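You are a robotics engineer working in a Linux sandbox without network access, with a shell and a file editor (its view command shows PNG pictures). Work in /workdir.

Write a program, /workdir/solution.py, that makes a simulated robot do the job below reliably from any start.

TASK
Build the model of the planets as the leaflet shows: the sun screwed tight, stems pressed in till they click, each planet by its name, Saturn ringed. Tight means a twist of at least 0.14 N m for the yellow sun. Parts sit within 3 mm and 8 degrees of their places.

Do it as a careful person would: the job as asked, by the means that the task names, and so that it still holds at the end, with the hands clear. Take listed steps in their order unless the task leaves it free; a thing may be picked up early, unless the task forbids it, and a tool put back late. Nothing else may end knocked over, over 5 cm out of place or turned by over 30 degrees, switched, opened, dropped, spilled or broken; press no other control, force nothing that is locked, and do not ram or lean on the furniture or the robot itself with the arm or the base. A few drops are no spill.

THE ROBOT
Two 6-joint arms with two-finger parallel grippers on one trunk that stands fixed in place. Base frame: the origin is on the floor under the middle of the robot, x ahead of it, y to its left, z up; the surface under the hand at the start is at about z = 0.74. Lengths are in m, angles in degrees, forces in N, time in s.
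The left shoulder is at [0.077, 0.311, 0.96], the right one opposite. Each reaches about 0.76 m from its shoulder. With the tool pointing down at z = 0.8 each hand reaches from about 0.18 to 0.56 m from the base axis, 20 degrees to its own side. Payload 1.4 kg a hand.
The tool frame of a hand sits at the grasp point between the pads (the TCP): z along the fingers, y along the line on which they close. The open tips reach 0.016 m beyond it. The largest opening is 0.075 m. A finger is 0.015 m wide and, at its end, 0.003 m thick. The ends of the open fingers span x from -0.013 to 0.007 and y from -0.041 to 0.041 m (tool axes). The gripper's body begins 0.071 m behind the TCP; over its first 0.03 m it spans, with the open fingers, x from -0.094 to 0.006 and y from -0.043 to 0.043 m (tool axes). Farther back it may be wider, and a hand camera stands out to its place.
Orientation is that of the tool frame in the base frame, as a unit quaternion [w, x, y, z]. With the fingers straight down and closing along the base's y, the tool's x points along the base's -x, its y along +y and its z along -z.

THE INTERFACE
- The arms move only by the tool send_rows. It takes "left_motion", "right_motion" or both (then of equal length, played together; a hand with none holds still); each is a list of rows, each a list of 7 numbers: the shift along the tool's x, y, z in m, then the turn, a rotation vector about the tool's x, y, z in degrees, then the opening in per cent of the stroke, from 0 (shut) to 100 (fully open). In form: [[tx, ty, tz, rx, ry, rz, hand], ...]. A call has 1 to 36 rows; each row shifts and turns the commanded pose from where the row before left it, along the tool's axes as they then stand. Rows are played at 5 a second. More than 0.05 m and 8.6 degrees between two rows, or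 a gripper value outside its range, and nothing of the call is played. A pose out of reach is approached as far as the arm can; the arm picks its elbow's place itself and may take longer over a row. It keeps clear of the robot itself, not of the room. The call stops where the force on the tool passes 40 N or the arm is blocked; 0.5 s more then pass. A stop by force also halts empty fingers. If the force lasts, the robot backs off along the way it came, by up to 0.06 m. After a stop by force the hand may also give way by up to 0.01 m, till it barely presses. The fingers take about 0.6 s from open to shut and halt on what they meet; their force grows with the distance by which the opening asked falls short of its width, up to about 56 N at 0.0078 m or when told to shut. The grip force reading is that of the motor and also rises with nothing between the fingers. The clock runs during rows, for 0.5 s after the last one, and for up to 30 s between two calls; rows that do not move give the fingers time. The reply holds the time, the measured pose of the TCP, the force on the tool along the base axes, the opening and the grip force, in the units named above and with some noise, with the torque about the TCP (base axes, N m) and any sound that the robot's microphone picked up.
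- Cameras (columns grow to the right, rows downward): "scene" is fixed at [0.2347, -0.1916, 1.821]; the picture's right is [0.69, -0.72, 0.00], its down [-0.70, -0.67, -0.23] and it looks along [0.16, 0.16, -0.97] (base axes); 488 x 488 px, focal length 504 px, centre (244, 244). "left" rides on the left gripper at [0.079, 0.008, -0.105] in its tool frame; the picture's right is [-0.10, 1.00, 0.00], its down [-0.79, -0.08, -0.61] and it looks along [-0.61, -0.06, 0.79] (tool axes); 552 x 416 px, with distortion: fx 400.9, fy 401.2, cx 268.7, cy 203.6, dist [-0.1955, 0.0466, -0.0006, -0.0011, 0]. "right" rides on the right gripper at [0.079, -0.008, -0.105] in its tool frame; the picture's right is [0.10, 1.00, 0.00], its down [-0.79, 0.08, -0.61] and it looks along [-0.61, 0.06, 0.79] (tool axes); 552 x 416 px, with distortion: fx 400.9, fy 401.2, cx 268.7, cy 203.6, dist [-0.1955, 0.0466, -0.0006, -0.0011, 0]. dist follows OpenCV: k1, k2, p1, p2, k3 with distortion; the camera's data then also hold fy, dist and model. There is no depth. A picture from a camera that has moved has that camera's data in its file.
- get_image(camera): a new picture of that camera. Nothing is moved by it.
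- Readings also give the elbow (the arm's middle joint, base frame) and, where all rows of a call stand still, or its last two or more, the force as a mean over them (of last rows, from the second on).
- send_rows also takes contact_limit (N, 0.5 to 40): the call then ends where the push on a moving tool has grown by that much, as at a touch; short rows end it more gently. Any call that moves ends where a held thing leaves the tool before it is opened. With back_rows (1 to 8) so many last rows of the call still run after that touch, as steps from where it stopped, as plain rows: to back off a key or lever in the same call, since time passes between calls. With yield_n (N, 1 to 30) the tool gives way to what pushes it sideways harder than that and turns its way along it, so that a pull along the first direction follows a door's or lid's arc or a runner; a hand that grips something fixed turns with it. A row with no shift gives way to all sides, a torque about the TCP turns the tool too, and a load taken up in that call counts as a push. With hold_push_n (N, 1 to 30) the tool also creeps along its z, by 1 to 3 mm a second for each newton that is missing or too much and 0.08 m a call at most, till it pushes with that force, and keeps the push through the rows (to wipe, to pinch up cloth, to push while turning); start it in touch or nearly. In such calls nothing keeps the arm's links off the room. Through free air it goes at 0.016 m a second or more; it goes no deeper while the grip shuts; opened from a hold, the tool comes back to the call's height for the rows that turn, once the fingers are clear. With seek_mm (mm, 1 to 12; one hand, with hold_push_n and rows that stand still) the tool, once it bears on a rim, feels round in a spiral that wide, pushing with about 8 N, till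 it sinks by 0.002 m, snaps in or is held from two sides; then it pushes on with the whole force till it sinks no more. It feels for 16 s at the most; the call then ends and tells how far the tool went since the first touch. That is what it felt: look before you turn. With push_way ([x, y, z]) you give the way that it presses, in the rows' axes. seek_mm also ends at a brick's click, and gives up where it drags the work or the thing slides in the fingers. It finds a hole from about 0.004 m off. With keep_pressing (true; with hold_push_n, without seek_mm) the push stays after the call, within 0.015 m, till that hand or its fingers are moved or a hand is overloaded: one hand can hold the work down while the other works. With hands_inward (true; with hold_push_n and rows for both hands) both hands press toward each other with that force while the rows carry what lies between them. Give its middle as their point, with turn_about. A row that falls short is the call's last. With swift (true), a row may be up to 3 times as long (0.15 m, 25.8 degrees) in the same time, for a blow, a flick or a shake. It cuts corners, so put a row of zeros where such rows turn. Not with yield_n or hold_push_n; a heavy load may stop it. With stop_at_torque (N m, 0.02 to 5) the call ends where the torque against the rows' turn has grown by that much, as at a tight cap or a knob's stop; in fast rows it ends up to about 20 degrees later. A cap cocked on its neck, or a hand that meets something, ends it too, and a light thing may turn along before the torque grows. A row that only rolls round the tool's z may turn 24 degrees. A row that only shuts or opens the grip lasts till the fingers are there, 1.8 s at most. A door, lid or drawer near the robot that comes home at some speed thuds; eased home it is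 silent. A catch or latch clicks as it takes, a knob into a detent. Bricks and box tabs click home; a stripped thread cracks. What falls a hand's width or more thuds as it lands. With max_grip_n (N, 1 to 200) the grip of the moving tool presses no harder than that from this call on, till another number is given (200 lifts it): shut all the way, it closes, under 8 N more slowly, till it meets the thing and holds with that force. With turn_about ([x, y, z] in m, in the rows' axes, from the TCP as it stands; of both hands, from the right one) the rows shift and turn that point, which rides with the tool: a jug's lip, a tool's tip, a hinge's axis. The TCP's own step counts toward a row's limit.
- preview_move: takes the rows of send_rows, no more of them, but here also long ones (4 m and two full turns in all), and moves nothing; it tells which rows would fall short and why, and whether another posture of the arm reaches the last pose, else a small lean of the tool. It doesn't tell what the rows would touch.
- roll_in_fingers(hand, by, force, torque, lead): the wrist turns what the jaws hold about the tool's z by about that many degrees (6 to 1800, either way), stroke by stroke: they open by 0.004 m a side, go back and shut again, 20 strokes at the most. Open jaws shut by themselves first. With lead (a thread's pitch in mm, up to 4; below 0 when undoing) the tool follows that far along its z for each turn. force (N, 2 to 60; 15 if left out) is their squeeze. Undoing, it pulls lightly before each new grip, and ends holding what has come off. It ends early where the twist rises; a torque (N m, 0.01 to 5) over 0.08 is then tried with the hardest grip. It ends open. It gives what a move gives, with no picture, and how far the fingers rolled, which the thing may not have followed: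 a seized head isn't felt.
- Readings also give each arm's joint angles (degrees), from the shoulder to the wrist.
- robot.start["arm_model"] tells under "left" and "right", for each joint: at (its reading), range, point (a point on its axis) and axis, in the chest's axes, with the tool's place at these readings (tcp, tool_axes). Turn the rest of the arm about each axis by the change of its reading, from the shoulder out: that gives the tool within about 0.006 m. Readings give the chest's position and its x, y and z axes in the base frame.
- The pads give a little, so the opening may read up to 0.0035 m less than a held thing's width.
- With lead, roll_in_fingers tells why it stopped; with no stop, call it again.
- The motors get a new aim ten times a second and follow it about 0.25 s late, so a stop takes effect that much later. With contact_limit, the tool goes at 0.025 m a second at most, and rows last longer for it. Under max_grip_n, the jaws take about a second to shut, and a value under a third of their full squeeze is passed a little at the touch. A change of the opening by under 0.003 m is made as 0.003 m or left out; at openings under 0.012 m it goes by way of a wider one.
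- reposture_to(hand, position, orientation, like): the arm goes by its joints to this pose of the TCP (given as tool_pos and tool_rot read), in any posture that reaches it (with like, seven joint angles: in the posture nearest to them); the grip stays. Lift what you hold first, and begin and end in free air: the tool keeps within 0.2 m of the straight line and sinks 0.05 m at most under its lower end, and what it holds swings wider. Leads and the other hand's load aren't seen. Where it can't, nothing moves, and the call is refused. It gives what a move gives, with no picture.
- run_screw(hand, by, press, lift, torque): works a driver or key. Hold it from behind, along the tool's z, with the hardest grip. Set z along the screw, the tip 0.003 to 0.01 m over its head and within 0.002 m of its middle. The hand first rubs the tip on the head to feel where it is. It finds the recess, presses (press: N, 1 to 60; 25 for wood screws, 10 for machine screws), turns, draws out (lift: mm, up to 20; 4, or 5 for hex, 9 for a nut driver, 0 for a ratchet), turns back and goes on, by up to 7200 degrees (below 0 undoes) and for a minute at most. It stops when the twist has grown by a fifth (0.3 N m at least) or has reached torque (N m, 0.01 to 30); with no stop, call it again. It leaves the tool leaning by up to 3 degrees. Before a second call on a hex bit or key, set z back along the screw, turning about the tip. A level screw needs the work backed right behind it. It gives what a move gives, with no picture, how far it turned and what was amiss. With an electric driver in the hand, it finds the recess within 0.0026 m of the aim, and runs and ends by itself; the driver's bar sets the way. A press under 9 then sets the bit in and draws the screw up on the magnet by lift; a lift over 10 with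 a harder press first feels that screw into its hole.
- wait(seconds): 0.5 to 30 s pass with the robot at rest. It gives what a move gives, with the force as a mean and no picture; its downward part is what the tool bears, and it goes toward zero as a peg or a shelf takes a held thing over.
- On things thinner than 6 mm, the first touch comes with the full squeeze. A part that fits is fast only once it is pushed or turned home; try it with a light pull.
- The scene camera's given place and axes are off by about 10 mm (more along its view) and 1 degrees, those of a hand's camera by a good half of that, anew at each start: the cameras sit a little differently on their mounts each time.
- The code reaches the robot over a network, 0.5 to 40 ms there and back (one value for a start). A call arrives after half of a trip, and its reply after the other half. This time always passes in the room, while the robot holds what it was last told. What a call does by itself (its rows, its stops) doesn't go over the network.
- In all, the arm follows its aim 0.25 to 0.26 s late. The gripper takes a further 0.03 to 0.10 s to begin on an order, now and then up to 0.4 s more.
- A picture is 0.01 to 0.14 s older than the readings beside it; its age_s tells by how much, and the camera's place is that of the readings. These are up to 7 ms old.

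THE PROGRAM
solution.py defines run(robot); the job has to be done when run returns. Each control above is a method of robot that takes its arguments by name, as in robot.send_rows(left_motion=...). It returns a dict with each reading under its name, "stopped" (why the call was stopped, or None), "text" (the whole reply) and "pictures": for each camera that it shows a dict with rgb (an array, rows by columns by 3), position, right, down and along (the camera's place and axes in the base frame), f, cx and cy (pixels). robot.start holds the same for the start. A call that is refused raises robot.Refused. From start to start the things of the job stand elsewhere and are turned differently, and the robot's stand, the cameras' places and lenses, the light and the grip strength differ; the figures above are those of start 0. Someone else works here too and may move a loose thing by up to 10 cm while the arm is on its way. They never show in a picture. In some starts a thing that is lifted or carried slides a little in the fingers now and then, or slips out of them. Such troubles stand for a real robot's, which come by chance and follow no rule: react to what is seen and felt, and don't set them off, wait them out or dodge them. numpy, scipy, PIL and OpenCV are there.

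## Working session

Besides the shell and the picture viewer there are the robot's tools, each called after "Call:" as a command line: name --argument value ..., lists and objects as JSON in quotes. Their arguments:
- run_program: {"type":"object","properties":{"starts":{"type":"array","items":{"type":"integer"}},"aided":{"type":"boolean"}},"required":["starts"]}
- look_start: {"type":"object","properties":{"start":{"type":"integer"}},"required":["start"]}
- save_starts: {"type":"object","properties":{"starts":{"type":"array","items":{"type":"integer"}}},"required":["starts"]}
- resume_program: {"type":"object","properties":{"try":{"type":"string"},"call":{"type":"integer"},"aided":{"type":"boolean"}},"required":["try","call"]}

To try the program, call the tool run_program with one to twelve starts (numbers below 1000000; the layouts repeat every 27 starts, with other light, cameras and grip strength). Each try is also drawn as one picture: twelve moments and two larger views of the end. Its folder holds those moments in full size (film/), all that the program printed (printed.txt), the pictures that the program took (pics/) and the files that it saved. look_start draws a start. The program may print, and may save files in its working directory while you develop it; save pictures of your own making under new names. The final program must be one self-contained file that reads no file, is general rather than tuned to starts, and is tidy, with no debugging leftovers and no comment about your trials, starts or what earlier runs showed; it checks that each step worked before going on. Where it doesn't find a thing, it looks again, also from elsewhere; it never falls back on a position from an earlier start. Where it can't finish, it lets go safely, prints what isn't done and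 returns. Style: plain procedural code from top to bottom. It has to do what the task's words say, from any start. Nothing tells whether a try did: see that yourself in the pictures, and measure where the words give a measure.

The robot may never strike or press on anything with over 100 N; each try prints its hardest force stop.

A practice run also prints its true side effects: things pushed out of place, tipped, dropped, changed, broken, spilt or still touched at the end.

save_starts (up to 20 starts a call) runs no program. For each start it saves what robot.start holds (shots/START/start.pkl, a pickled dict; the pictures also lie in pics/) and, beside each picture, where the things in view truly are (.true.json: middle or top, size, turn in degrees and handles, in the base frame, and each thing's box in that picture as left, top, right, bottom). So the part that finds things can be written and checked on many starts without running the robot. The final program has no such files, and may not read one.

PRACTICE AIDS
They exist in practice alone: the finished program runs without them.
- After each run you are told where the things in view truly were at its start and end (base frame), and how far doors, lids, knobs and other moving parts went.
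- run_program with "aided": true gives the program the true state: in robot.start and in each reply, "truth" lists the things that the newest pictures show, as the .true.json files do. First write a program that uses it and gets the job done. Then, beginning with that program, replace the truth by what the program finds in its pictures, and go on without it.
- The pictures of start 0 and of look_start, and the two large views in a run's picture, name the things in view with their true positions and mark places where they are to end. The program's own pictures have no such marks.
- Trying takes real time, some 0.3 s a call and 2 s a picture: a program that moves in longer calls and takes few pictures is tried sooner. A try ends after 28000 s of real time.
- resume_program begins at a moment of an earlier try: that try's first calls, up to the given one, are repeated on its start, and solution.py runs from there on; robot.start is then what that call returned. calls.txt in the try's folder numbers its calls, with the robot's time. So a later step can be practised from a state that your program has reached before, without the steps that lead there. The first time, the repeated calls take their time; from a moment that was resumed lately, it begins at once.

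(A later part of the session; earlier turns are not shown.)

```bash
cd /workdir/dev && cat m2_board.py m3_parts.py
```

```text
# ------------------------------------------------------------------- pictures

def look(hand):
    """A new picture with its lens, and the camera's and the tool's true poses."""
    picture = S.robot.get_image(camera=hand)['pictures'][hand]
    rgb = cv2.GaussianBlur(picture['rgb'].astype(np.float32), (0, 0), 0.6)
    view = SimpleNamespace(
        hand=hand, rgb=rgb, root=np.sqrt(rgb + 10), read=reading(hand), gap=gap_now(hand),
        focal=np.array([picture['f'], picture.get('fy', picture['f'])]),
        centre=np.array([picture['cx'], picture['cy']]) - 0.5,
        dist=np.array(picture.get('dist', np.zeros(5)), float),
        tints=cv2.blur(np.log((rgb[..., ::2] + 10) / (rgb[..., 1:2] + 10)), (3, 3)),
        bright=rgb @ np.float32([0.3, 0.5, 0.2]),
        blue=(rgb[..., 2] - rgb[..., 0]) / (rgb[..., 2] + rgb[..., 0] + 20))
    across, down = cv2.Sobel(view.root, -1, 1, 0) / 8, cv2.Sobel(view.root, -1, 0, 1) / 8
    view.grain = cv2.GaussianBlur(np.dstack([(across * across).sum(2), (across * down).sum(2),
                                             (down * down).sum(2)]), (0, 0), 1.3)
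    return aim(view)


def aim(view):
    view.tool = true_pose(view.hand, view.read)
    view.camera = view.tool @ camera_mount(view.hand, S.errors[view.hand])
    return view


def project(view, points, camera=None):
    local = place(inverse(view.camera if camera is None else camera), points)
    x, y = np.moveaxis(np.clip(local[..., :2] / np.maximum(local[..., 2:], 1e-4), -3, 3), -1, 0)
    k1, k2, p1, p2, k3 = view.dist
    r2 = x * x + y * y
    gain = 1 + r2 * (k1 + r2 * (k2 + r2 * k3))
    return np.stack([x * gain + 2 * p1 * x * y + p2 * (r2 + 2 * x * x),
                     y * gain + 2 * p2 * x * y + p1 * (r2 + 2 * y * y)], -1) * view.focal + view.centre


def rays_of(view, pixels):
    """The directions in which these pixels look."""
    flat = cv2.undistortPoints(((pixels - view.centre) / view.focal)[:, None], np.eye(3), view.dist)[:, 0]
    return np.c_[flat, np.ones(len(flat))] @ view.camera[:3, :3].T


def tinted(view, tint):
    """Where the picture has this tint."""
    return norm((view.tints - np.float32(S.cast[view.hand] + tint[:2])) / np.float32(tint[2:])) < 1


def learn_cast(hand, views):
    """The table's tint in this hand's camera: the commonest of the warm ones."""
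    tints = np.vstack([view.tints[::4, ::4].reshape(-1, 2) for view in views])
    cast = np.median(tints[tints[:, 0] - tints[:, 1] > 0.2], 0)
    S.cast[hand] = np.median(tints[norm(tints - cast) < 0.1], 0)


def in_picture(view, pixels, border=4):
    return np.all((pixels > border) & (pixels < np.array(view.bright.shape[::-1]) - 1 - border), -1)


def sample(image, pixels):
    grid = np.float32(pixels).reshape(-1, 2)
    count = len(grid)
    grid = np.pad(grid, ((0, 256 - count % 256), (0, 0))).reshape(-1, 256, 2)
    values = cv2.remap(image, grid, None, cv2.INTER_LINEAR, borderMode=cv2.BORDER_REPLICATE)
    return values.reshape((-1,) + image.shape[2:])[:count].reshape(pixels.shape[:-1] + image.shape[2:])


def viewpoint(target, heading, tilt, distance):
    """The tool pose from which the camera sees `target` this far away, just off the fingertips."""
    ahead = np.array([0.079, 0, -0.105]) + distance * unit(np.array([-0.5, 0, 0.866]))
    return tool_pose(np.asarray(target), heading, tilt, ahead)


def outline_pixels(view, points, tangents):
    """Pixels of an anticlockwise outline, with its outward normals in the picture."""
    pixels = project(view, points)
    along = unit(project(view, points + 1e-4 * tangents) - pixels)
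    return pixels, np.stack([-along[..., 1], along[..., 0]], -1)


def profiles(image, pixels, normals, reach):
    """The image along each normal, in half pixels, averaged over three lines."""
    offsets = np.arange(-reach - 5, reach + 5.1, 0.5)
    lines = pixels[:, None] + normals[:, None] * offsets[:, None]
    sideways = (normals[:, ::-1] * [1, -1])[:, None]
    return sum(sample(image, lines + k * sideways) for k in (-1, 0, 1)) / 3, offsets


def crossing(view, pixels, normals):
    """From -1 to 1: how clearly an edge crosses each normal squarely."""
    xx, xy, yy = np.moveaxis(sample(view.grain, pixels), -1, 0)
    x, y = np.moveaxis(normals, -1, 0)
    return (2 * (xx * x * x + 2 * xy * x * y + yy * y * y) - xx - yy) / (xx + yy + 0.012)


def best_peaks(response, allowed, offsets, reach, least):
    """Offset of the best peak on each profile, and whether there is one."""
    before, after = np.roll(response, 1, 1), np.roll(response, -1, 1)
    peak = allowed & (response >= before) & (response > after) & (response > least)
    peak &= np.abs(offsets) <= reach
    worth = peak * np.sqrt(np.abs(response)) * np.exp(-0.5 * (offsets / reach) ** 2)
    at = np.arange(len(response)), worth.argmax(1)
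    bend = np.minimum(before[at] + after[at] - 2 * response[at], -1e-6)
    return offsets[at[1]] + 0.25 * np.clip((before[at] - after[at]) / bend, -2, 2), peak[at]


def fit_outline(view, outline, detect, spread, reaches, blur=0.0):
    """Draw a model's outline onto the edges in the picture. Returns the model's
    unknowns, their covariance and, for each outline point, whether it lies on an edge."""
    x = np.zeros(len(spread))
    for reach in reaches:
        pixels, normals = outline_pixels(view, *outline(x))
        offsets, found = detect(x, pixels, normals, reach)
        found &= in_picture(view, pixels)
        edges = pixels + normals * offsets[:, None]

        def misses(x):
            return ((project(view, outline(x)[0]) - edges) * normals).sum(1)[found] / (0.7 + 0.7 * blur)
        x, miss, covariance = solve(misses, x, spread, reach / 3.5, 2)
    agrees = found.copy()
    agrees[found] = np.abs(miss) < 1.3
    return x, covariance, agrees


def match_patterns(view, camera, images, patterns, middle, reach, yaws, cell):
    """Score, place and yaw of the best match of these flat patterns within `reach` of `middle`."""
    size, margin = len(patterns[0]), round(reach / cell)
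    steps = (np.arange(size + 2 * margin) - size // 2 - margin) * cell
    x, y = np.meshgrid(steps, steps)
    pixels = project(view, middle + np.stack([x, y, 0 * x], -1), camera)
    maps = [sample(np.float32(image), pixels) * in_picture(view, pixels, 0) for image in images]
    matches = []
    for yaw in yaws:
        turn = cv2.getRotationMatrix2D((size // 2, size // 2), -float(yaw), 1)
        scores = sum(cv2.matchTemplate(image, cv2.warpAffine(pattern, turn, (size, size)), cv2.TM_CCORR)
                     for image, pattern in zip(maps, patterns))
        _, score, _, at = cv2.minMaxLoc(scores)
        matches.append((score, *(middle[:2] + (np.array(at) - margin) * cell), yaw))
    return max(matches)


# ------------------------------------------------------------------ the board

ORBIT, RIM, FAR_EDGE, NEAR_EDGE = range(4)


def hole(name):
    return np.r_[HOLES[name], 0.0]


def board_lines(eye):
    """Points, tangents and kinds of the board's orbits, free rims and edges."""
    parts = []
    for name in HOLES:
        radius = norm(hole(name) - POST)
        y = np.linspace(-0.063, 0.063, 36)
        y = y[(np.abs(y - 0.0255) > 0.006) & (y > -0.053) & (np.abs(y - hole(name)[1]) > 0.008)]
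        angles = np.degrees(np.arcsin(y / radius))
        parts.append((POST + radius * level(angles), level(angles + 90), ORBIT))
        if name not in S.placed:
            angles = np.arange(15, 360, 30)
            parts.append((hole(name) + HOLE_RIM * level(angles), level(angles + 90), RIM))
    for side in range(4):
        out, along = level(90 * side), level(90 * side + 90)
        distance, half = BOARD_HALF[side % 2], BOARD_HALF[1 - side % 2]
        steps = np.arange(0.008 - half, half - 0.004, 0.008)[:, None]
        parts.append((distance * out + steps * along, along + 0 * steps,
                      NEAR_EDGE if eye @ out > distance else FAR_EDGE))
    return (np.vstack([part[0] for part in parts]), np.vstack([part[1] for part in parts]),
            np.concatenate([np.full(len(part[0]), part[2]) for part in parts]))


def track_board(view, guess, spread, reaches=(8, 6, 4, 3, 2)):
    """The board's pose as this view shows it, from a near guess; None if it doesn't fit."""
    points, tangents, kinds = board_lines(place(inverse(guess), view.camera[:3, 3]))
    kind = kinds[:, None]

    def moved(x):
        return shifted(turned(guess, x[:3], view.tool[:3, 3]), x[3:])

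    def outline(x):
        frame = moved(x)
        return place(frame, points), tangents @ frame[:3, :3].T

    def detect(x, pixels, normals, reach):
        bright, offsets = profiles(view.bright, pixels, normals, reach)
        blue = profiles(view.blue, pixels, normals, reach)[0]
        slope = ndimage.gaussian_filter1d(bright, 1.6, axis=1, order=1)
        ridge = -4 * ndimage.gaussian_filter1d(bright, 2.0, axis=1, order=2)
        inner, outer = np.roll(blue, 8, 1), np.roll(blue, -8, 1)
        allowed = np.select(
            [kind == ORBIT, kind == RIM, kind == FAR_EDGE],
            [(inner > 0.12) & (outer > 0.12), (outer > 0.12) & (np.roll(blue, 3, 1) < 0),
             (inner > 0.12) & (outer < -0.06)], (inner > 0.12) & (np.roll(blue, -3, 1) > 0.12))
        response = np.select([kind == ORBIT, kind == FAR_EDGE], [ridge, slope], -slope)
        return best_peaks(response, allowed, offsets, reach, 1.2)

    x, _, agrees = fit_outline(view, outline, detect, spread, reaches)
    pixels, normals = outline_pixels(view, *outline(x))
    open_blue = np.minimum(*[sample(view.blue, pixels + k * normals) for k in (-4, 4)]) > 0.12
    orbits = (kinds == ORBIT) & open_blue & in_picture(view, pixels)
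    if orbits.sum() < (25 if reaches[0] > 8 else 12) or agrees[orbits].mean() < 0.75 or agrees[kinds != ORBIT].sum() < 15:
        return None
    return moved(x)


def board_pattern(cell):
    """The board from above: where it is blue, and where it is printed on."""
    steps = np.arange(-round(0.2 / cell), round(0.2 / cell) + 1) * cell
    x, y = np.meshgrid(steps, steps)
    beyond = np.maximum(np.abs(x) - BOARD_HALF[0], np.abs(y) - BOARD_HALF[1])
    ink = np.zeros(x.shape)
    for hx, hy in HOLES.values():
        orbit = np.abs(np.hypot(x - POST[0], y) - np.hypot(hx - POST[0], hy)) < cell / 2
        label = (np.abs(x - hx) < 0.019) & (np.abs(y - hy + 0.02) < 0.004)
        ink = np.max([ink, 0.5 * orbit * (x > POST[0]), 0.7 * label,
                      np.hypot(x - hx, y - hy) < HOLE_RIM], 0)
    ink = ndimage.gaussian_filter(ink, 0.002 / cell) - ndimage.gaussian_filter(ink, 0.009 / cell)
    return np.float32(np.where(beyond < 0, 1, -1.0 * (beyond < 0.02))), np.float32(ink * (beyond < 0))


def match_board(view, camera, middle, reach, yaws, cell):
    """The flat pose near `middle` at which the board's pattern best matches the picture."""
    cover = cv2.morphologyEx(np.uint8(view.blue > 0.12), cv2.MORPH_CLOSE, np.ones((13, 13))) > 0
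    red = view.rgb[..., 0]
    ink = np.clip((red - cv2.medianBlur(np.uint8(red), 21)) / 60, 0, 1) * cover
    images = 1.0 * cover - (view.blue < -0.1) * ~cover, 25 * cv2.blur(ink, (3, 3))
    return match_patterns(view, camera, images, board_pattern(cell), np.r_[middle[:2], BOARD_TOP],
                          reach, yaws, cell)[1:]


def search_board(view, calibrated=True):
    """The board's pose, wherever it lies in this view; None if it isn't seen."""
    spread = np.repeat([0.01, 0.005] if calibrated else [0.05, 0.02], 3)
    leans = [0 * UP] + list(np.outer([0.012 if calibrated else 0.06], level(np.arange(0, 360, 60))).reshape(-1, 3))
    eye, ray = view.camera[:3, 3], view.camera[:3, 2]
    middle = eye + ray * min((BOARD_TOP - eye[2]) / min(ray[2], -0.1), 0.35)
    for lean in leans:
        camera = turned(view.camera, lean, view.tool[:3, 3])
        x, y, yaw = match_board(view, camera, middle, 0.24, np.arange(0, 360, 4), 0.004)
        for flip in (0, 180):
            near = match_board(view, camera, np.array([x, y]), 0.04, yaw + flip + np.arange(-6, 6.1, 1.5), 0.002)
            board = track_board(view, view.camera @ inverse(camera) @ flat_pose(*near), spread,
                                (12, 10, 8, 6, 4, 3, 2))
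            if board is not None:
                return board
    return None


def flattened(board):
    return flat_pose(*board[:2, 3], bearing(board[:3, 0]))


def pin(part, spot):
    """Note that this part stands on the board at this spot of the board's frame."""
    part.state, part.spot, part.seen_from = 'placed', spot, None
    part.frame, part.doubt = axis_pose(place(S.board, spot), UP), spread_of(0.004, 0.0005)
    return part


def set_board(board):
    """Note the board's pose, and with it that of all that is built on it."""
    S.board = board
    for part in S.parts:
        if part.state == 'placed':
            pin(part, part.spot)


def see_board(view):
    """Bring the board's pose up to date from this view; False if it doesn't show it."""
    board = track_board(view, flattened(S.board), np.array([0.006, 0.006, 0.01, 0.003, 0.003, 0.002]))
    if board is None:
        board = search_board(view)
    if board is not None:
        set_board(board)
    return board is not None


def views_of(hand, target, shots):
    """Views of a place from those headings, tilts and distances that are in reach."""
    for roll, tilt, distance in shots:
        heading = radial(hand, target) + roll
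        for closer, steeper in product(np.arange(0, 0.2, 0.02), (0, 10, 20, 28)):
            tool = viewpoint(target - closer * level(heading - roll), heading, tilt - steeper, distance)
            tool = shifted(tool, max(S.clear_height - tool[2, 3], 0) * UP)
            if reachable(hand, tool, 4) and place(tool, [0.089, 0, -0.119])[0] > 0.17:
                travel(hand, tool, min(tool[2, 3], TRAVEL_HEIGHT))
                yield look(hand)
                break


def find_board(hand):
    """Look over the board again, from farther off and from several places if need be."""
    here = S.board[:3, 3]
    for target in [here] + [here + 0.12 * level(angle) for angle in (0, 90, 270, 180)]:
        for view in views_of(hand, target, [(0, 0, 0.3), (40, 5, 0.32)]):
            if see_board(view):
                return view
    raise Failed('the board was not found')


# ---------------------------------------------------------------- calibration

def fingertip(view, side):
    return np.array([0.005, side * (view.gap / 2 + 0.0012), 0.016])


def fingertip_pixels(views):
    """Where the open fingertips are in these views: they stay dark whatever lies behind."""
    lightest = np.max([view.bright / np.median(view.bright[:110]).clip(110) for view in views], 0)
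    tips = []
    for side in (-1, 1):
        view = views[0]
        tip, root = project(view, place(view.tool, fingertip(view, side) - [[0, 0, 0], [0, 0, 0.01]]))
        down = unit(root - tip)
        across = np.array([down[1], -down[0]])
        u, v = np.meshgrid(np.arange(-70, 70, 0.25), np.arange(-60, 80, 0.25))
< truncated lines 317-411 >
...kin.sum(), z)])
    return np.vstack(points)


FINGER = loft([(0.016, -0.010, 0.005, 0, 0.003), (0.0, -0.027, 0.006, 0, 0.007),
               (-0.06, -0.094, 0.006, 0, 0.027), (-0.072, -0.094, 0.006, 0, 0.03)], 0.004)
BODY = loft([(-0.064, -0.094, 0.006, -0.06, 0.06), (-0.101, -0.094, 0.006, -0.06, 0.06),
             (-0.19, -0.08, 0.0, -0.035, 0.035)], 0.008)
CAMERA = loft([(-0.099, 0.081, 0.097, -0.03, 0.03), (-0.109, 0.069, 0.107, -0.03, 0.03),
               (-0.129, 0.0, 0.107, -0.03, 0.03), (-0.139, 0.0, 0.097, -0.03, 0.03)], 0.005)


def fingers(gap):
    return [(FINGER + [0, gap / 2, 0]) * [1, side, 1] for side in (-1, 1)]


def unhidden(view, depth=1.0, others=()):
    """Where in the picture neither the hand nor these parts hide what lies this far from the camera."""
    mask = np.ones(view.bright.shape, np.uint8)
    solids = [place(view.tool, solid) for solid in fingers(view.gap) + [BODY[BODY[:, 2] > -0.102]]]
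    for points in solids + [place(part.frame, part.shape.skin) for part in others]:
        local = place(inverse(view.camera), points)
        near = (local[:, 2] > 0.01) & (norm(local) < depth) & (norm(local[:, :2]) < 1.4 * local[:, 2])
        if near.any():
            hull = cv2.convexHull(np.int32(project(view, points[near]).round()))
            cv2.fillConvexPoly(mask, hull, 0)
            cv2.polylines(mask, [hull], True, 0, 7)
    return mask


# ------------------------------------------------------------------ the parts

def inside(shape, points):
    radius, z = norm(points[..., :2]), points[..., 2]
    result = (norm(points) < shape.ball) & (z > shape.bottom)
    for low, high, outer in shape.tubes:
        result |= (z > low) & (z < high) & (radius < outer) & (radius >= shape.bore)
    return result


def shape_of(tubes=(), ball=0.0, bottom=None, bore=0.0):
    """A body of revolution: tubes (z from, z to, radius), and a ball with a flat bottom."""
    shape = SimpleNamespace(
        ball=ball, tubes=tubes, bore=bore,
        bottom=min(tube[0] for tube in tubes) if bottom is None else bottom,
        top=max([ball] + [tube[1] for tube in tubes]),
        radius=max([ball] + [tube[2] for tube in tubes]))
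    rings = [(ball * np.cos(angle), max(ball * np.sin(angle), shape.bottom))
             for angle in np.arange(-1.5, 1.58, 0.002 / ball)] if ball else []
    for low, high, outer in tubes:
        rings += [(outer, z) for z in np.arange(low, high, 0.002)]
        rings += [(radius, high) for radius in np.arange(outer, bore, -0.002)]
    shape.skin = np.vstack([radius * level(np.linspace(0, 360, 4 + int(abs(radius) * 3200))) + z * UP
                            for radius, z in rings])
    return shape


def stem_shape(body):
    return shape_of([(-0.010, 0, 0.003), (0, body, 0.006), (body, body + 0.008, 0.0025)])


SHAPES = {name: shape_of([(-0.002, 0, 0.021)] if name == 'Saturn' else [], radius, -depth)
          for name, (radius, depth, _) in BALLS.items()}
SHAPES.update({kind: stem_shape(body) for kind, body in STEM_BODY.items()})
SHAPES.update({
    'ring': shape_of([(-0.002, 0.002, 0.029)], bore=0.0185),
    'post': shape_of([(0, 0.002, 0.014), (0.008, POST_SHOULDER, 0.007), (POST_SHOULDER, 0.041, 0.0025)]),
    'hole': shape_of([(0, 0, HOLE_RIM)], bore=0.00315),
    'rack hole': shape_of([(0, 0, 0.0035)]),
})


def spread_of(turn, shift):
    """The covariance of a pose with these spreads of its turn and its shift."""
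    return np.diag(np.r_[np.broadcast_to(turn, 3), np.broadcast_to(shift, 3)] ** 2)


def new_part(kind, frame, turn=0.01, shift=0.003, state='loose'):
    """A thing with its pose and the doubt about it. It is loose, racked, held or placed."""
    return SimpleNamespace(kind=kind, shape=SHAPES[kind], frame=frame, doubt=spread_of(turn, shift),
                           state=state, seen_from=None)


def tint_of(kind):
    return BALLS[kind][2] if kind in BALLS else TINTS[kind]


def middle_of(part):
    return place(part.frame, STEM_BODY.get(part.kind, 0) / 2 * UP)


def gleams(part):
    """Whether this is a silver stem on its side. It mirrors the table then, and shows
    only the band that mirrors the room above."""
    return part.kind == 'short' and 45 < lean_of(part.frame) < 135


def silver(view):
    """From 0 to 1: where the picture has the tint of that band, which lies between the wood's and the tray's."""
    cool = (view.tints - S.cast[view.hand]) @ np.float32([-1, 1])
    tray = np.median(np.r_[cool[tinted(view, TINTS['tray']) & (unhidden(view) > 0)], np.full(2000, 0.49)])
    likeness = np.clip(np.minimum(cool / 0.3, (tray - cool) / 0.09), 0, 1)
    return cv2.morphologyEx(np.float32(likeness), cv2.MORPH_OPEN, np.ones((3, 3)))


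def outward_signs(view, points, outward, normals):
    return np.sign(((project(view, points + 0.001 * outward) - project(view, points)) * normals).sum(-1))


def contours(shape, eye, count, sky=None):
    """Points, tangents and outward directions of a shape's contours and rims, as seen from
    each `eye` in its own frame, hidden ones included; or those of the band that mirrors `sky`."""
    facing = np.degrees(np.arctan2(eye[..., 1], eye[..., 0]))[..., None]
    around, lines = (np.arange(count) + 0.5) * 360 / count, []
    if shape.ball:
        toward, across = unit(eye)[..., None, :], level(facing + 90)
        sine = shape.ball / norm(eye)[..., None, None]
        cos, sin = level(around)[:, :1], level(around)[:, 1:2]
        upward = np.cross(toward, across)
        outward = toward * sine + np.sqrt(1 - sine ** 2) * (across * cos + upward * sin)
        lines.append((shape.ball * outward, upward * cos - across * sin, outward))
    for low, high, outer in shape.tubes:
        steps = np.arange(low + 0.0015, high - 0.001, 0.05 / count)[:, None]
        if sky is None:
            middle, half = facing, np.degrees(np.arccos(np.minimum(outer / norm(eye[..., :2]), 1)))[..., None]
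            angles = facing + around[::2 if outer < 0.0031 else 1]
        else:
            middle, half = facing + wrap(bearing(sky) - facing) / 2, 48
            angles = middle + np.linspace(-36, 36, count // 4)
        for z in sorted({low, high}):
            outward = level(angles) if sky is None else np.sign(2 * z - low - high) * UP + 0 * level(angles)
            edge = 0.7 * outer if outer < 0.0031 and z in (shape.bottom, shape.top) else outer
            lines.append((edge * level(angles) + z * UP, level(angles + 90), outward))
            if shape.bore:
                lines.append((shape.bore * level(angles) + z * UP, level(angles + 90), -outward))
        for side in (-1, 1):
            outward = level(middle + side * half) + 0 * steps
            lines.append((outer * outward + steps * UP, UP + 0 * outward,
                          outward if sky is None else level(middle + side * (half + 70)) + 0 * steps))
    return [np.concatenate(column, -2) for column in zip(*lines)]


def seen_contours(view, part):
    """Those of a part's contours that nothing hides, and their share of all that face the camera."""
    shape, eye = part.shape, place(inverse(part.frame), view.camera[:3, 3])
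    sky = part.frame[2, :3] if gleams(part) else None
    points, tangents, outward = contours(shape, eye, 48 if shape.radius > 0.007 else 24, sky)
    steps = np.arange(0.0005, 0.06, 0.0005)[:, None]
    starts, rays = (points + 0.0002 * outward)[:, None], unit(eye - points)[:, None] * steps
    sunk = part.kind in STEM_BODY and part.state in ('racked', 'placed')
    shown = ~inside(shape, starts + rays).any(1) & (points[:, 2] >= (0 if sunk else shape.bottom) - 1e-6)
    if part.kind in ('ring', 'Saturn'):
        shown &= ~inside(shape, starts - rays).any(1)
    pixels = project(view, place(part.frame, points))
    others = [other for other in S.parts if norm(middle_of(other) - middle_of(part)) > 0.005]
    clear = in_picture(view, pixels) & (sample(unhidden(view, norm(eye) - 0.004, others), pixels) > 0)
    return [line[shown & clear] for line in (points, tangents, outward)], clear[shown].mean()


def fit_part(view, part, reaches):
    """The part as this view shows it, with the share of its contours that is in sight
    and the share of those that lie on edges."""
    (points, tangents, outward), in_sight = seen_contours(view, part)
    fit = SimpleNamespace(**dict(vars(part), in_sight=in_sight, quality=0.0))
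    if len(points) < 12:
        return fit
    root = np.linalg.cholesky(part.doubt + 1e-12 * np.eye(6))
    image = silver(view) if gleams(part) else view.root

    def moved(x):
        change = root @ x[:6]
        return pose(rot(change[:3]) @ part.frame[:3, :3], part.frame[:3, 3] + change[3:])

    def outline(x):
        frame = moved(x)
        return place(frame, points + 0.0002 * x[6] * outward), tangents @ frame[:3, :3].T

    def detect(x, pixels, normals, reach):
        values, offsets = profiles(image, pixels, normals, reach)
        step = ndimage.gaussian_filter1d(values, 1.6, axis=1, order=1)
        if gleams(part):
            signs = outward_signs(view, place(part.frame, points), outward @ part.frame[:3, :3].T, normals)
            return best_peaks(-step * signs[:, None], True, offsets, reach, 0.035)
        square = crossing(view, pixels[:, None] + normals[:, None] * offsets[:, None], normals[:, None])
        return best_peaks(norm(step), square > 0.15, offsets, reach, 0.07)

    blur = 0.0005 * view.focal[0] / norm(part.frame[:3, 3] - view.camera[:3, 3]) if gleams(part) else 0
    x, covariance, agrees = fit_outline(view, outline, detect, np.ones(7), [reach + blur for reach in reaches], blur)
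    fit.frame, fit.doubt = moved(x), root @ covariance[:6, :6] @ root.T
    fit.quality = agrees.mean() * (norm(x[:6]) < 5)
    if gleams(part):
        sides = np.where(tangents[:, 2] > 0, np.sign(np.cross(points, part.frame[2, :3])[:, 2]), 2 * outward[:, 2])
        fit.quality = (fit.quality * min(agrees[sides == side].mean() for side in set(sides))) ** 0.5
    return fit


def tint_share(view, ball):
    """How much of the ball's side that faces the camera has its tint."""
    eye = place(inverse(ball.frame), view.camera[:3, 3])
    pixels = project(view, place(ball.frame, ball.shape.skin[unit(ball.shape.skin) @ unit(eye) > 0.6]))
    clear = in_picture(view, pixels) & (sample(unhidden(view, norm(eye) - 0.004), pixels) > 0)
    return sample(np.float32(tinted(view, tint_of(ball.kind))), pixels)[clear].sum() / max(clear.sum(), 1)


def refit(view, part, doubt):
    """The part as this view shows it, within this doubt about its pose; None if it isn't shown there."""
    guess = SimpleNamespace(**dict(vars(part), doubt=doubt))
    pixels = np.sqrt(np.trace(doubt[3:, 3:]) / 3) * view.focal[0] / norm(part.frame[:3, 3] - view.camera[:3, 3])
    fits = [fit_part(view, guess, [reach for reach in (24, 16, 11, 7, 5) if reach < widest] + [4, 3, 2])
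            for widest in (2 * pixels, 4 * pixels + 6)]
    fit = max(fits, key=lambda fit: fit.quality)
    fit = max(fit, fit_part(view, SimpleNamespace(**dict(vars(guess), frame=fit.frame)), (3, 2)),
              key=lambda fit: fit.quality)
    part.quality, part.in_sight = fit.quality, fit.in_sight
    if fit.quality < (0.6 if part.kind in BALLS and part.kind != 'Saturn' else 0.5) or fit.in_sight < 0.25:
        return None
    if part.kind in BALLS and tint_share(view, fit) < (0.15 if part.kind == 'Earth' else 0.4):
        return None
    return fit


def track(view, part):
    """Bring a part's pose up to date from this view; False if the view doesn't show it there."""
    doubts = [part.doubt]
    if part.seen_from is not None and part.state != 'held':
        way = inverse(part.seen_from) @ view.camera
        drift = 0.0003 + 0.01 * norm(way[:3, 3]) + 0.002 * norm(rotvec(way))
        doubts = [part.doubt + spread_of(2 * drift, drift), part.doubt + spread_of(0.02, drift + 0.002)]
    fit = next(filter(None, (refit(view, part, doubt) for doubt in doubts)), None)
    if fit is not None:
        part.frame, part.doubt, part.seen_from = fit.frame, fit.doubt, view.camera
    return fit is not None


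def edge_scores(view, part, middles):
    """For the part at each of these places, how well its contours follow edges in the picture."""
    axes, origins = part.frame[:3, :3], middles + part.frame[:3, 3] - middle_of(part)
    points, tangents, outward = contours(part.shape, (view.camera[:3, 3] - origins) @ axes,
                                         20 if part.shape.radius > 0.007 else 8, axes[2] if gleams(part) else None)
    points = origins[:, None] + points @ axes.T
    pixels, normals = outline_pixels(view, points, tangents @ axes.T)
    if gleams(part):
        image, step = silver(view), 3 * normals * outward_signs(view, points, outward @ axes.T, normals)[..., None]
        scores = sample(image, pixels - step) - sample(image, pixels + step)
    else:
        scores = crossing(view, pixels, normals)
    return (scores * in_picture(view, pixels) * sample(unhidden(view), pixels)).mean(1)


def spot(view, kind):
    """A loose part of this kind that the view shows and that isn't one of the known parts, or None."""
    shape, eye, lying = SHAPES[kind], view.camera[:3, 3], kind in STEM_BODY
    free = unhidden(view, 1.0, S.parts)
    likely = cv2.blur(np.float32(tinted(view, tint_of(kind))), (7, 7)) > 0.5
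    if kind in ('ring', 'Earth'):
        likely = cv2.dilate(np.uint8(likely), np.ones((round(2500 * shape.radius),) * 2)) > 0
    if kind == 'short':
        likely = cv2.blur(silver(view), (7, 7)) > 0.6
    pixels = 3.0 * np.argwhere((likely & (free > 0))[::3, ::3])[:, ::-1]
    if not len(pixels):
        return None
    rays, rest = rays_of(view, pixels), shape.radius if lying else -shape.bottom
    floor = np.full(len(rays), TRAY_FLOOR)
    for _ in range(2):
        middles = eye + rays * ((floor + rest - eye[2]) / np.minimum(rays[:, 2], -0.05))[:, None]
        floor = floor_at(middles)
    middles = middles[(middles[:, 0] > 0.15) & (middles[:, 0] < 0.7) & (norm(middles - eye) < 0.42)]
    guesses = []
    for axis in level(np.arange(0, 180, 12)) if lying else [UP]:
        if len(middles):
            scores = edge_scores(view, new_part(kind, axis_pose(0 * UP, axis)), middles)
            guesses += [(scores[index], middles[index], axis) for index in np.argsort(-scores)[:60]]
    fits, tried = [], []
    for score, middle, axis in sorted(guesses, key=lambda guess: -guess[0]):
        if score > 0.15 and len(tried) < 4 and all(norm(middle - other) > 0.008 for other in tried):
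            tried.append(middle)
            for way in (axis, -axis) if lying else (axis,):
                part = new_part(kind, axis_pose(middle - STEM_BODY.get(kind, 0) / 2 * way, way),
                                0.1 if lying else 0.01, (0.004, 0.004, 0.003))
                if track(view, part) and part.in_sight > 0.7 and part.quality > (0.55 if lying or shape.tubes else 0.75):
                    fits.append(part)
    return max(fits, key=lambda part: part.quality, default=None)
```

```bash
cd /workdir/dev && sed -n 312,400p m2_board.py && sed -n 1,14p m3_parts.py && cat m4_table.py
```

```text
        view = views[0]
        tip, root = project(view, place(view.tool, fingertip(view, side) - [[0, 0, 0], [0, 0, 0.01]]))
        down = unit(root - tip)
        across = np.array([down[1], -down[0]])
        u, v = np.meshgrid(np.arange(-70, 70, 0.25), np.arange(-60, 80, 0.25))
        patch = sample(lightest, tip + u[..., None] * across + v[..., None] * down)
        dark = patch < cv2.threshold(np.uint8(np.clip(patch, 0, 1) * 255), 0, 1, cv2.THRESH_OTSU)[0] / 255
        labels = ndimage.label(ndimage.binary_opening(dark, np.ones((9, 9))))[0]
        finger = labels == np.bincount(labels[-1], minlength=2)[1:].argmax() + 1
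        top = finger.any(1).argmax()
        if top == 0 or not 16 < finger[top + 16].sum() < 70:
            return None
        tips.append(tip + u[0, finger[top + 16]].mean() * across + v[top, 0] * down)
    return np.array(tips)


def fit_errors():
    """The arms' errors and the board's places that best explain all sightings of it."""
    count = len(ERROR_SPREAD)
    guesses = {epoch: flattened(view.camera @ seen) for view, seen, epoch in S.sightings}

    def board_at(x, epoch):
        offset = x[2 * count + 3 * list(guesses).index(epoch):][:3]
        return guesses[epoch] @ pose(rot(offset[2] * UP), np.r_[offset[:2], 0])

    def misses(x):
        errors = dict(zip(HANDS, x[:2 * count].reshape(2, count)))
        result = []
        for view, seen, epoch in S.sightings:
            camera = true_pose(view.hand, view.read, errors[view.hand]) @ camera_mount(view.hand, errors[view.hand])
            miss = inverse(camera) @ board_at(x, epoch) @ inverse(seen)
            result += [rotvec(miss) / 0.003, (place(miss, 0.16 * UP) - 0.16 * UP) / 0.0008]
        for hand, (view, pixels) in S.fingertips.items():
            tips = np.array([fingertip(view, side) for side in (-1, 1)])
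            result.append((project(view, tips, camera_mount(hand, errors[hand])) - pixels).ravel() / 0.5)
        return np.concatenate(result)

    spread = np.r_[ERROR_SPREAD, ERROR_SPREAD, np.full(3 * len(guesses), 0.2)]
    x = np.r_[S.errors['left'], S.errors['right'], np.zeros(3 * len(guesses))]
    x = solve(misses, x, spread, steps=1)[0]
    x = solve(misses, x, spread, 3, 2)[0]
    S.errors = dict(zip(HANDS, x[:2 * count].reshape(2, count)))
    S.board = board_at(x, S.sightings[-1][2])
    for view in S.views:
        aim(view)


def sight_board(view):
    """Add this view of the board to the calibration, if it shows the board."""
    S.views.append(view)
    known = sum(old.hand == view.hand for old, _, _ in S.sightings)
    board = None
    if known:
        board = track_board(view, S.board, np.repeat([0.02, 0.008], 3), (12, 10, 8, 6, 4, 3, 2))
    if board is None:
        board = search_board(view, known > 3)
    if board is None:
        return False
    if known and (norm((board - S.board)[:2, 3]) > 0.02 or norm(rotvec(inverse(board) @ S.board)) > 0.08):
        S.epoch += 1
    S.sightings.append((view, inverse(view.camera) @ board, S.epoch))
    if known < 4:
        fit_errors()
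    return True


def calibrate(hand):
    """Find the board with this hand's camera and learn the arm's errors from views of it."""
    side = SIDE[hand]
    views = [look(hand)]
    places = [S.board[:3, 3]] + [np.array([x, y, BOARD_TOP]) for x in (0.46, 0.32) for y in (0.0, 0.16, -0.16)]
    if not any(sight_board(view) for target in places
               for view in views_of(hand, target, [(0, 0, 0.33), (30 * side, 5, 0.3)])):
        raise Failed('the board was not found')
    S.epoch += 1
    shots = [(-45, 20, 0.3), (-90, 0, 0.26), (-40, -8, 0.24), (0, 28, 0.27),
             (40, 15, 0.32), (85, 0, 0.25), (20, 0, 0.23)]
    for attempt in range(3):
        for view in views_of(hand, S.board[:3, 3] - 0.04 * attempt * level(0), shots):
            sight_board(view)
        pixels = fingertip_pixels(views + [view for view in S.views if view.hand == hand])
        if pixels is not None and sum(view.hand == hand for view, _, _ in S.sightings) > 5:
            S.fingertips[hand] = views[0], pixels
            fit_errors()
            learn_cast(hand, [view for view in S.views if view.hand == hand])
            return
    raise Failed(f'the {hand} hand could not be calibrated')


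# ------------------------------------------------------------------- the hand

def loft(levels, spacing):
    """Points on a solid with these rectangular sections (z, x from, x to, y from, y to)."""
    levels, points = np.array(levels), []
    for z in np.arange(levels[0, 0], levels[-1, 0] - 1e-6, -spacing):
        x0, x1, y0, y1 = [np.interp(-z, -levels[:, 0], column) for column in levels.T[1:]]
        x, y = np.meshgrid(np.linspace(x0, x1, 2 + int((x1 - x0) / spacing)),
                           np.linspace(y0, y1, 2 + int((y1 - y0) / spacing)))
        skin = (x == x0) | (x == x1) | (y == y0) | (y == y1) | (z == levels[0, 0])
        points.append(np.c_[x[skin], y[skin], np.full(skin.sum(), z)])
    return np.vstack(points)


# ------------------------------------------------------------------ the table

CELL = 0.002
GRID = np.stack(np.meshgrid(np.arange(0.1, 0.8, CELL), np.arange(-0.66, 0.7, CELL), 0, indexing='ij'), -1)[:, :, 0]
SLAB_FRONT, SLAB_TOP, CLUTTER_TOP = 0.17, 0.855, 0.79


def cells_of(points):
    index = np.round((points[..., :2] - GRID[0, 0, :2]) / CELL).astype(int)
    return tuple(np.moveaxis(np.clip(index, 0, np.array(GRID.shape[:2]) - 1), -1, 0))


def disc(radius):
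    size = 2 * round(radius / CELL) + 1
    return cv2.getStructuringElement(cv2.MORPH_ELLIPSE, (size, size))


def beyond(frame, half, points=GRID):
    """How far these points lie outside a flat rectangle."""
    return (np.abs(place(inverse(frame), points)[..., :2]) - half).max(-1)


def chart(view):
    """Enter in the table's map where this view shows bare wood, and where a tray or the board."""
    wood = tinted(view, TINTS['wood'])
    flat = wood | tinted(view, TINTS['tray']) | (view.blue > 0.2) & (view.rgb[..., 1] < 0.75 * view.rgb[..., 2])
    for known, image, height in ((S.bare, wood, TABLE), (S.low, flat, TRAY_RIM)):
        points = GRID + height * UP
        near = norm(points - view.camera[:3, 3]) < 0.5
        pixels = project(view, points[near])
        known[near] |= in_picture(view, pixels) & (sample(np.uint8(image) * unhidden(view, 1.0, S.parts), pixels) > 0)


def floor_at(points):
    """The height on which a part would rest at these places."""
    height = np.where(cv2.blur(np.float32(S.bare), (35, 35))[cells_of(points)] > 0.4, TABLE, TRAY_FLOOR)
    if S.tray is not None:
        out = beyond(S.tray, TRAY_HALF, points)
        height = np.select([out < 0, out < 0.03], [TRAY_FLOOR, TABLE], height)
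    return np.where(beyond(S.board, BOARD_HALF, points) < 0, BOARD_TOP, height)


def ground():
    """The heights of the table and of what stands on it, but for the board and the parts."""
    S.bare |= beyond(flattened(S.board), BOARD_HALF) < 0.01
    for part in S.parts:
        if part.state == 'loose' and floor_at(middle_of(part)) == TABLE:
            spots = np.zeros(S.bare.shape, np.uint8)
            spots[cells_of(place(part.frame, part.shape.skin))] = 1
            S.bare |= cv2.dilate(spots, disc(0.012)) > 0
    covered = cv2.morphologyEx(np.uint8(~S.bare), cv2.MORPH_OPEN, disc(0.006))
    heights = np.float32(np.where(covered, TRAY_RIM, TABLE))
    heights[cv2.erode(covered, disc(0.01)) > 0] = TRAY_FLOOR
    heights[cv2.morphologyEx(np.uint8(~S.low & ~S.bare), cv2.MORPH_OPEN, disc(0.04)) > 0] = CLUTTER_TOP
    if S.tray is not None:
        out, (x, y, _) = beyond(S.tray, TRAY_HALF), np.moveaxis(place(inverse(S.tray), GRID), -1, 0)
        heights[out < 0.015] = TABLE
        heights[out < 0] = TRAY_RIM
        heights[out < -0.005] = TRAY_FLOOR
        for row in RACKS.values():
            heights[(np.abs(y - row) < 0.01) & (x > RACK_HOLES[0] - 0.014) & (x < RACK_HOLES[-1] + 0.014)] = RACK_TOP
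        cross = np.sort(np.abs([x - RING_SEAT[0], y - RING_SEAT[1]]), 0)
        heights[(cross[0] < 0.004) & (cross[1] < 0.035)] = 0.753
    heights[GRID[..., 0] < SLAB_FRONT] = SLAB_TOP
    return heights


def relief(without=()):
    """The heights of everything that stands on the table, but for these parts."""
    heights = ground()
    heights[beyond(flattened(S.board), BOARD_HALF) < 0] = BOARD_TOP
    for part in S.parts:
        if part.state != 'held' and not any(part is other for other in without):
            points = place(part.frame, part.shape.skin)
            np.maximum.at(heights, cells_of(points), points[:, 2])
    return heights


def rack_hole(kind, index):
    return axis_pose(place(S.tray, [RACK_HOLES[index], RACKS[kind], 0]), UP)


def tray_pattern(cell):
    """The tray of the stems from above: grey, but for the ring and the sun, with wood round it."""
    steps = np.arange(-round(0.18 / cell), round(0.18 / cell) + 1) * cell
    points = np.stack(np.meshgrid(steps, steps), -1)
    out = (np.abs(points) - TRAY_HALF).max(-1)
    pattern = np.where(out < 0, 1, -1.0 * (out < 0.014))
    pattern[np.minimum(norm(points - RING_SEAT), norm(points - SUN_SEAT)) < 0.029] = -1
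    return np.float32(pattern),


def match_tray(view, middle, reach, yaws, cell):
    image = (1.0 * tinted(view, TINTS['tray']) - tinted(view, TINTS['wood'])) * unhidden(view)
    return match_patterns(view, view.camera, [image], tray_pattern(cell), np.r_[middle[:2], TRAY_FLOOR],
                          reach, yaws, cell)


def racked_stems(views, kind, shift):
    """The stems of this kind that the views show in their rack, each with the number of its hole."""
    stems = []
    for index in range(len(RACK_HOLES)):
        fits = [new_part(kind, rack_hole(kind, index), 0.01, (shift, shift, 0.0015), 'racked') for _ in views]
        worths = [track(view, fit) * fit.quality * fit.in_sight for view, fit in zip(views, fits)]
        empty = sum(hole_is_empty(view, new_part('rack hole', rack_hole(kind, index), 0.01, shift)) for view in views)
        if max(worths) > 0.5 and sum(worths) > empty:
            stems.append(fits[np.argmax(worths)])
            stems[-1].slot = kind, index
            S.parts.append(stems[-1])
    return stems


def hole_is_empty(view, hole):
    """Whether the view shows this hole of a rack as a dark spot, whose pose it then has."""
    if not track(view, hole) or hole.quality < 0.8:
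        return False
    middle, around = [sample(view.bright, project(view, place(hole.frame, radius * level(np.arange(0, 360, 30)))))
                      for radius in (0.0015, 0.006)]
    return middle.mean() < 0.6 * np.median(around)


def survey_views(hand, places):
    """Views of these places on the table, as far as they are in reach."""
    for x, y, roll in places:
        target = np.array([x, y, TRAY_FLOOR])
        yield from views_of(hand, target, [(roll, 0 if x < 0.55 else 10, 0.29)])


def find_tray(views):
    """Find the tray of the stems in these views, then look at it closely for the stems in its racks."""
    matches = [match_tray(view, np.array([0.5, 0.3]), 0.24, np.arange(0, 360, 6), 0.006) for view in views]
    for _, x, y, yaw in sorted(matches, reverse=True)[:3]:
        close = list(survey_views('left', [(x, y, roll) for roll in (-35, 0, 35)]))
        _, x, y, yaw = max(match_tray(view, np.array([x, y]), 0.04, yaw + np.arange(-8, 8.1), 0.002)
                           for view in close)
        S.tray = flat_pose(x, y, yaw, RACK_TOP)
        stems = racked_stems(close, 'long', 0.004)
        if len(stems) > 1:
            found = np.array([stem.frame[:3, 3] for stem in stems])
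            yaw = bearing(found[-1] - found[0])
            seats = np.array([[RACK_HOLES[stem.slot[1]], RACKS['long'], 0] for stem in stems])
            S.tray = flat_pose(*(found - seats @ rot(np.radians(yaw) * UP).T).mean(0)[:2], yaw, RACK_TOP)
            racked_stems(close, 'short', 0.002)
            return close
        S.parts = [part for part in S.parts if part.state != 'racked']
    raise Failed('the tray of the stems was not found')


def survey(hand):
    """Views of this hand's half of the table."""
    places = [(0.28, 0.1), (0.28, 0.27), (0.3, 0.44), (0.45, 0.46), (0.45, 0.31), (0.44, 0.15),
              (0.58, 0.14), (0.6, 0.29), (0.58, 0.44)]
    return survey_views(hand, [(x, SIDE[hand] * y, 0) for x, y in places])


def adopt(views, kind):
    """Add to the known parts the loose one of this kind that these views show best."""
    part = max(filter(None, (spot(view, kind) for view in views)), key=lambda part: part.quality, default=None)
    if part is not None:
        part.doubt = part.doubt + spread_of(0, 0.002)
        S.parts.append(part)
    return part


def search(kind, near):
    """Look for a loose part round a place, then all over the table."""
    hands = sorted(HANDS, key=lambda hand: norm((near - shoulder(hand))[:2]))
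    around = [(*near[:2], 0), (*near[:2], 40)] + [(*(near + 0.11 * level(angle))[:2], 0) for angle in (180, 90, 0, 270)]
    for hand, views in ((hands[0], survey_views(hands[0], around)), (hands[0], survey(hands[0])),
                        (hands[1], survey(hands[1]))):
        use(hand)
        for view in views:
            part = adopt([view], kind)
            chart(view)
            if part is not None:
                return part
    raise Failed(f'the {kind} part was not found')
```

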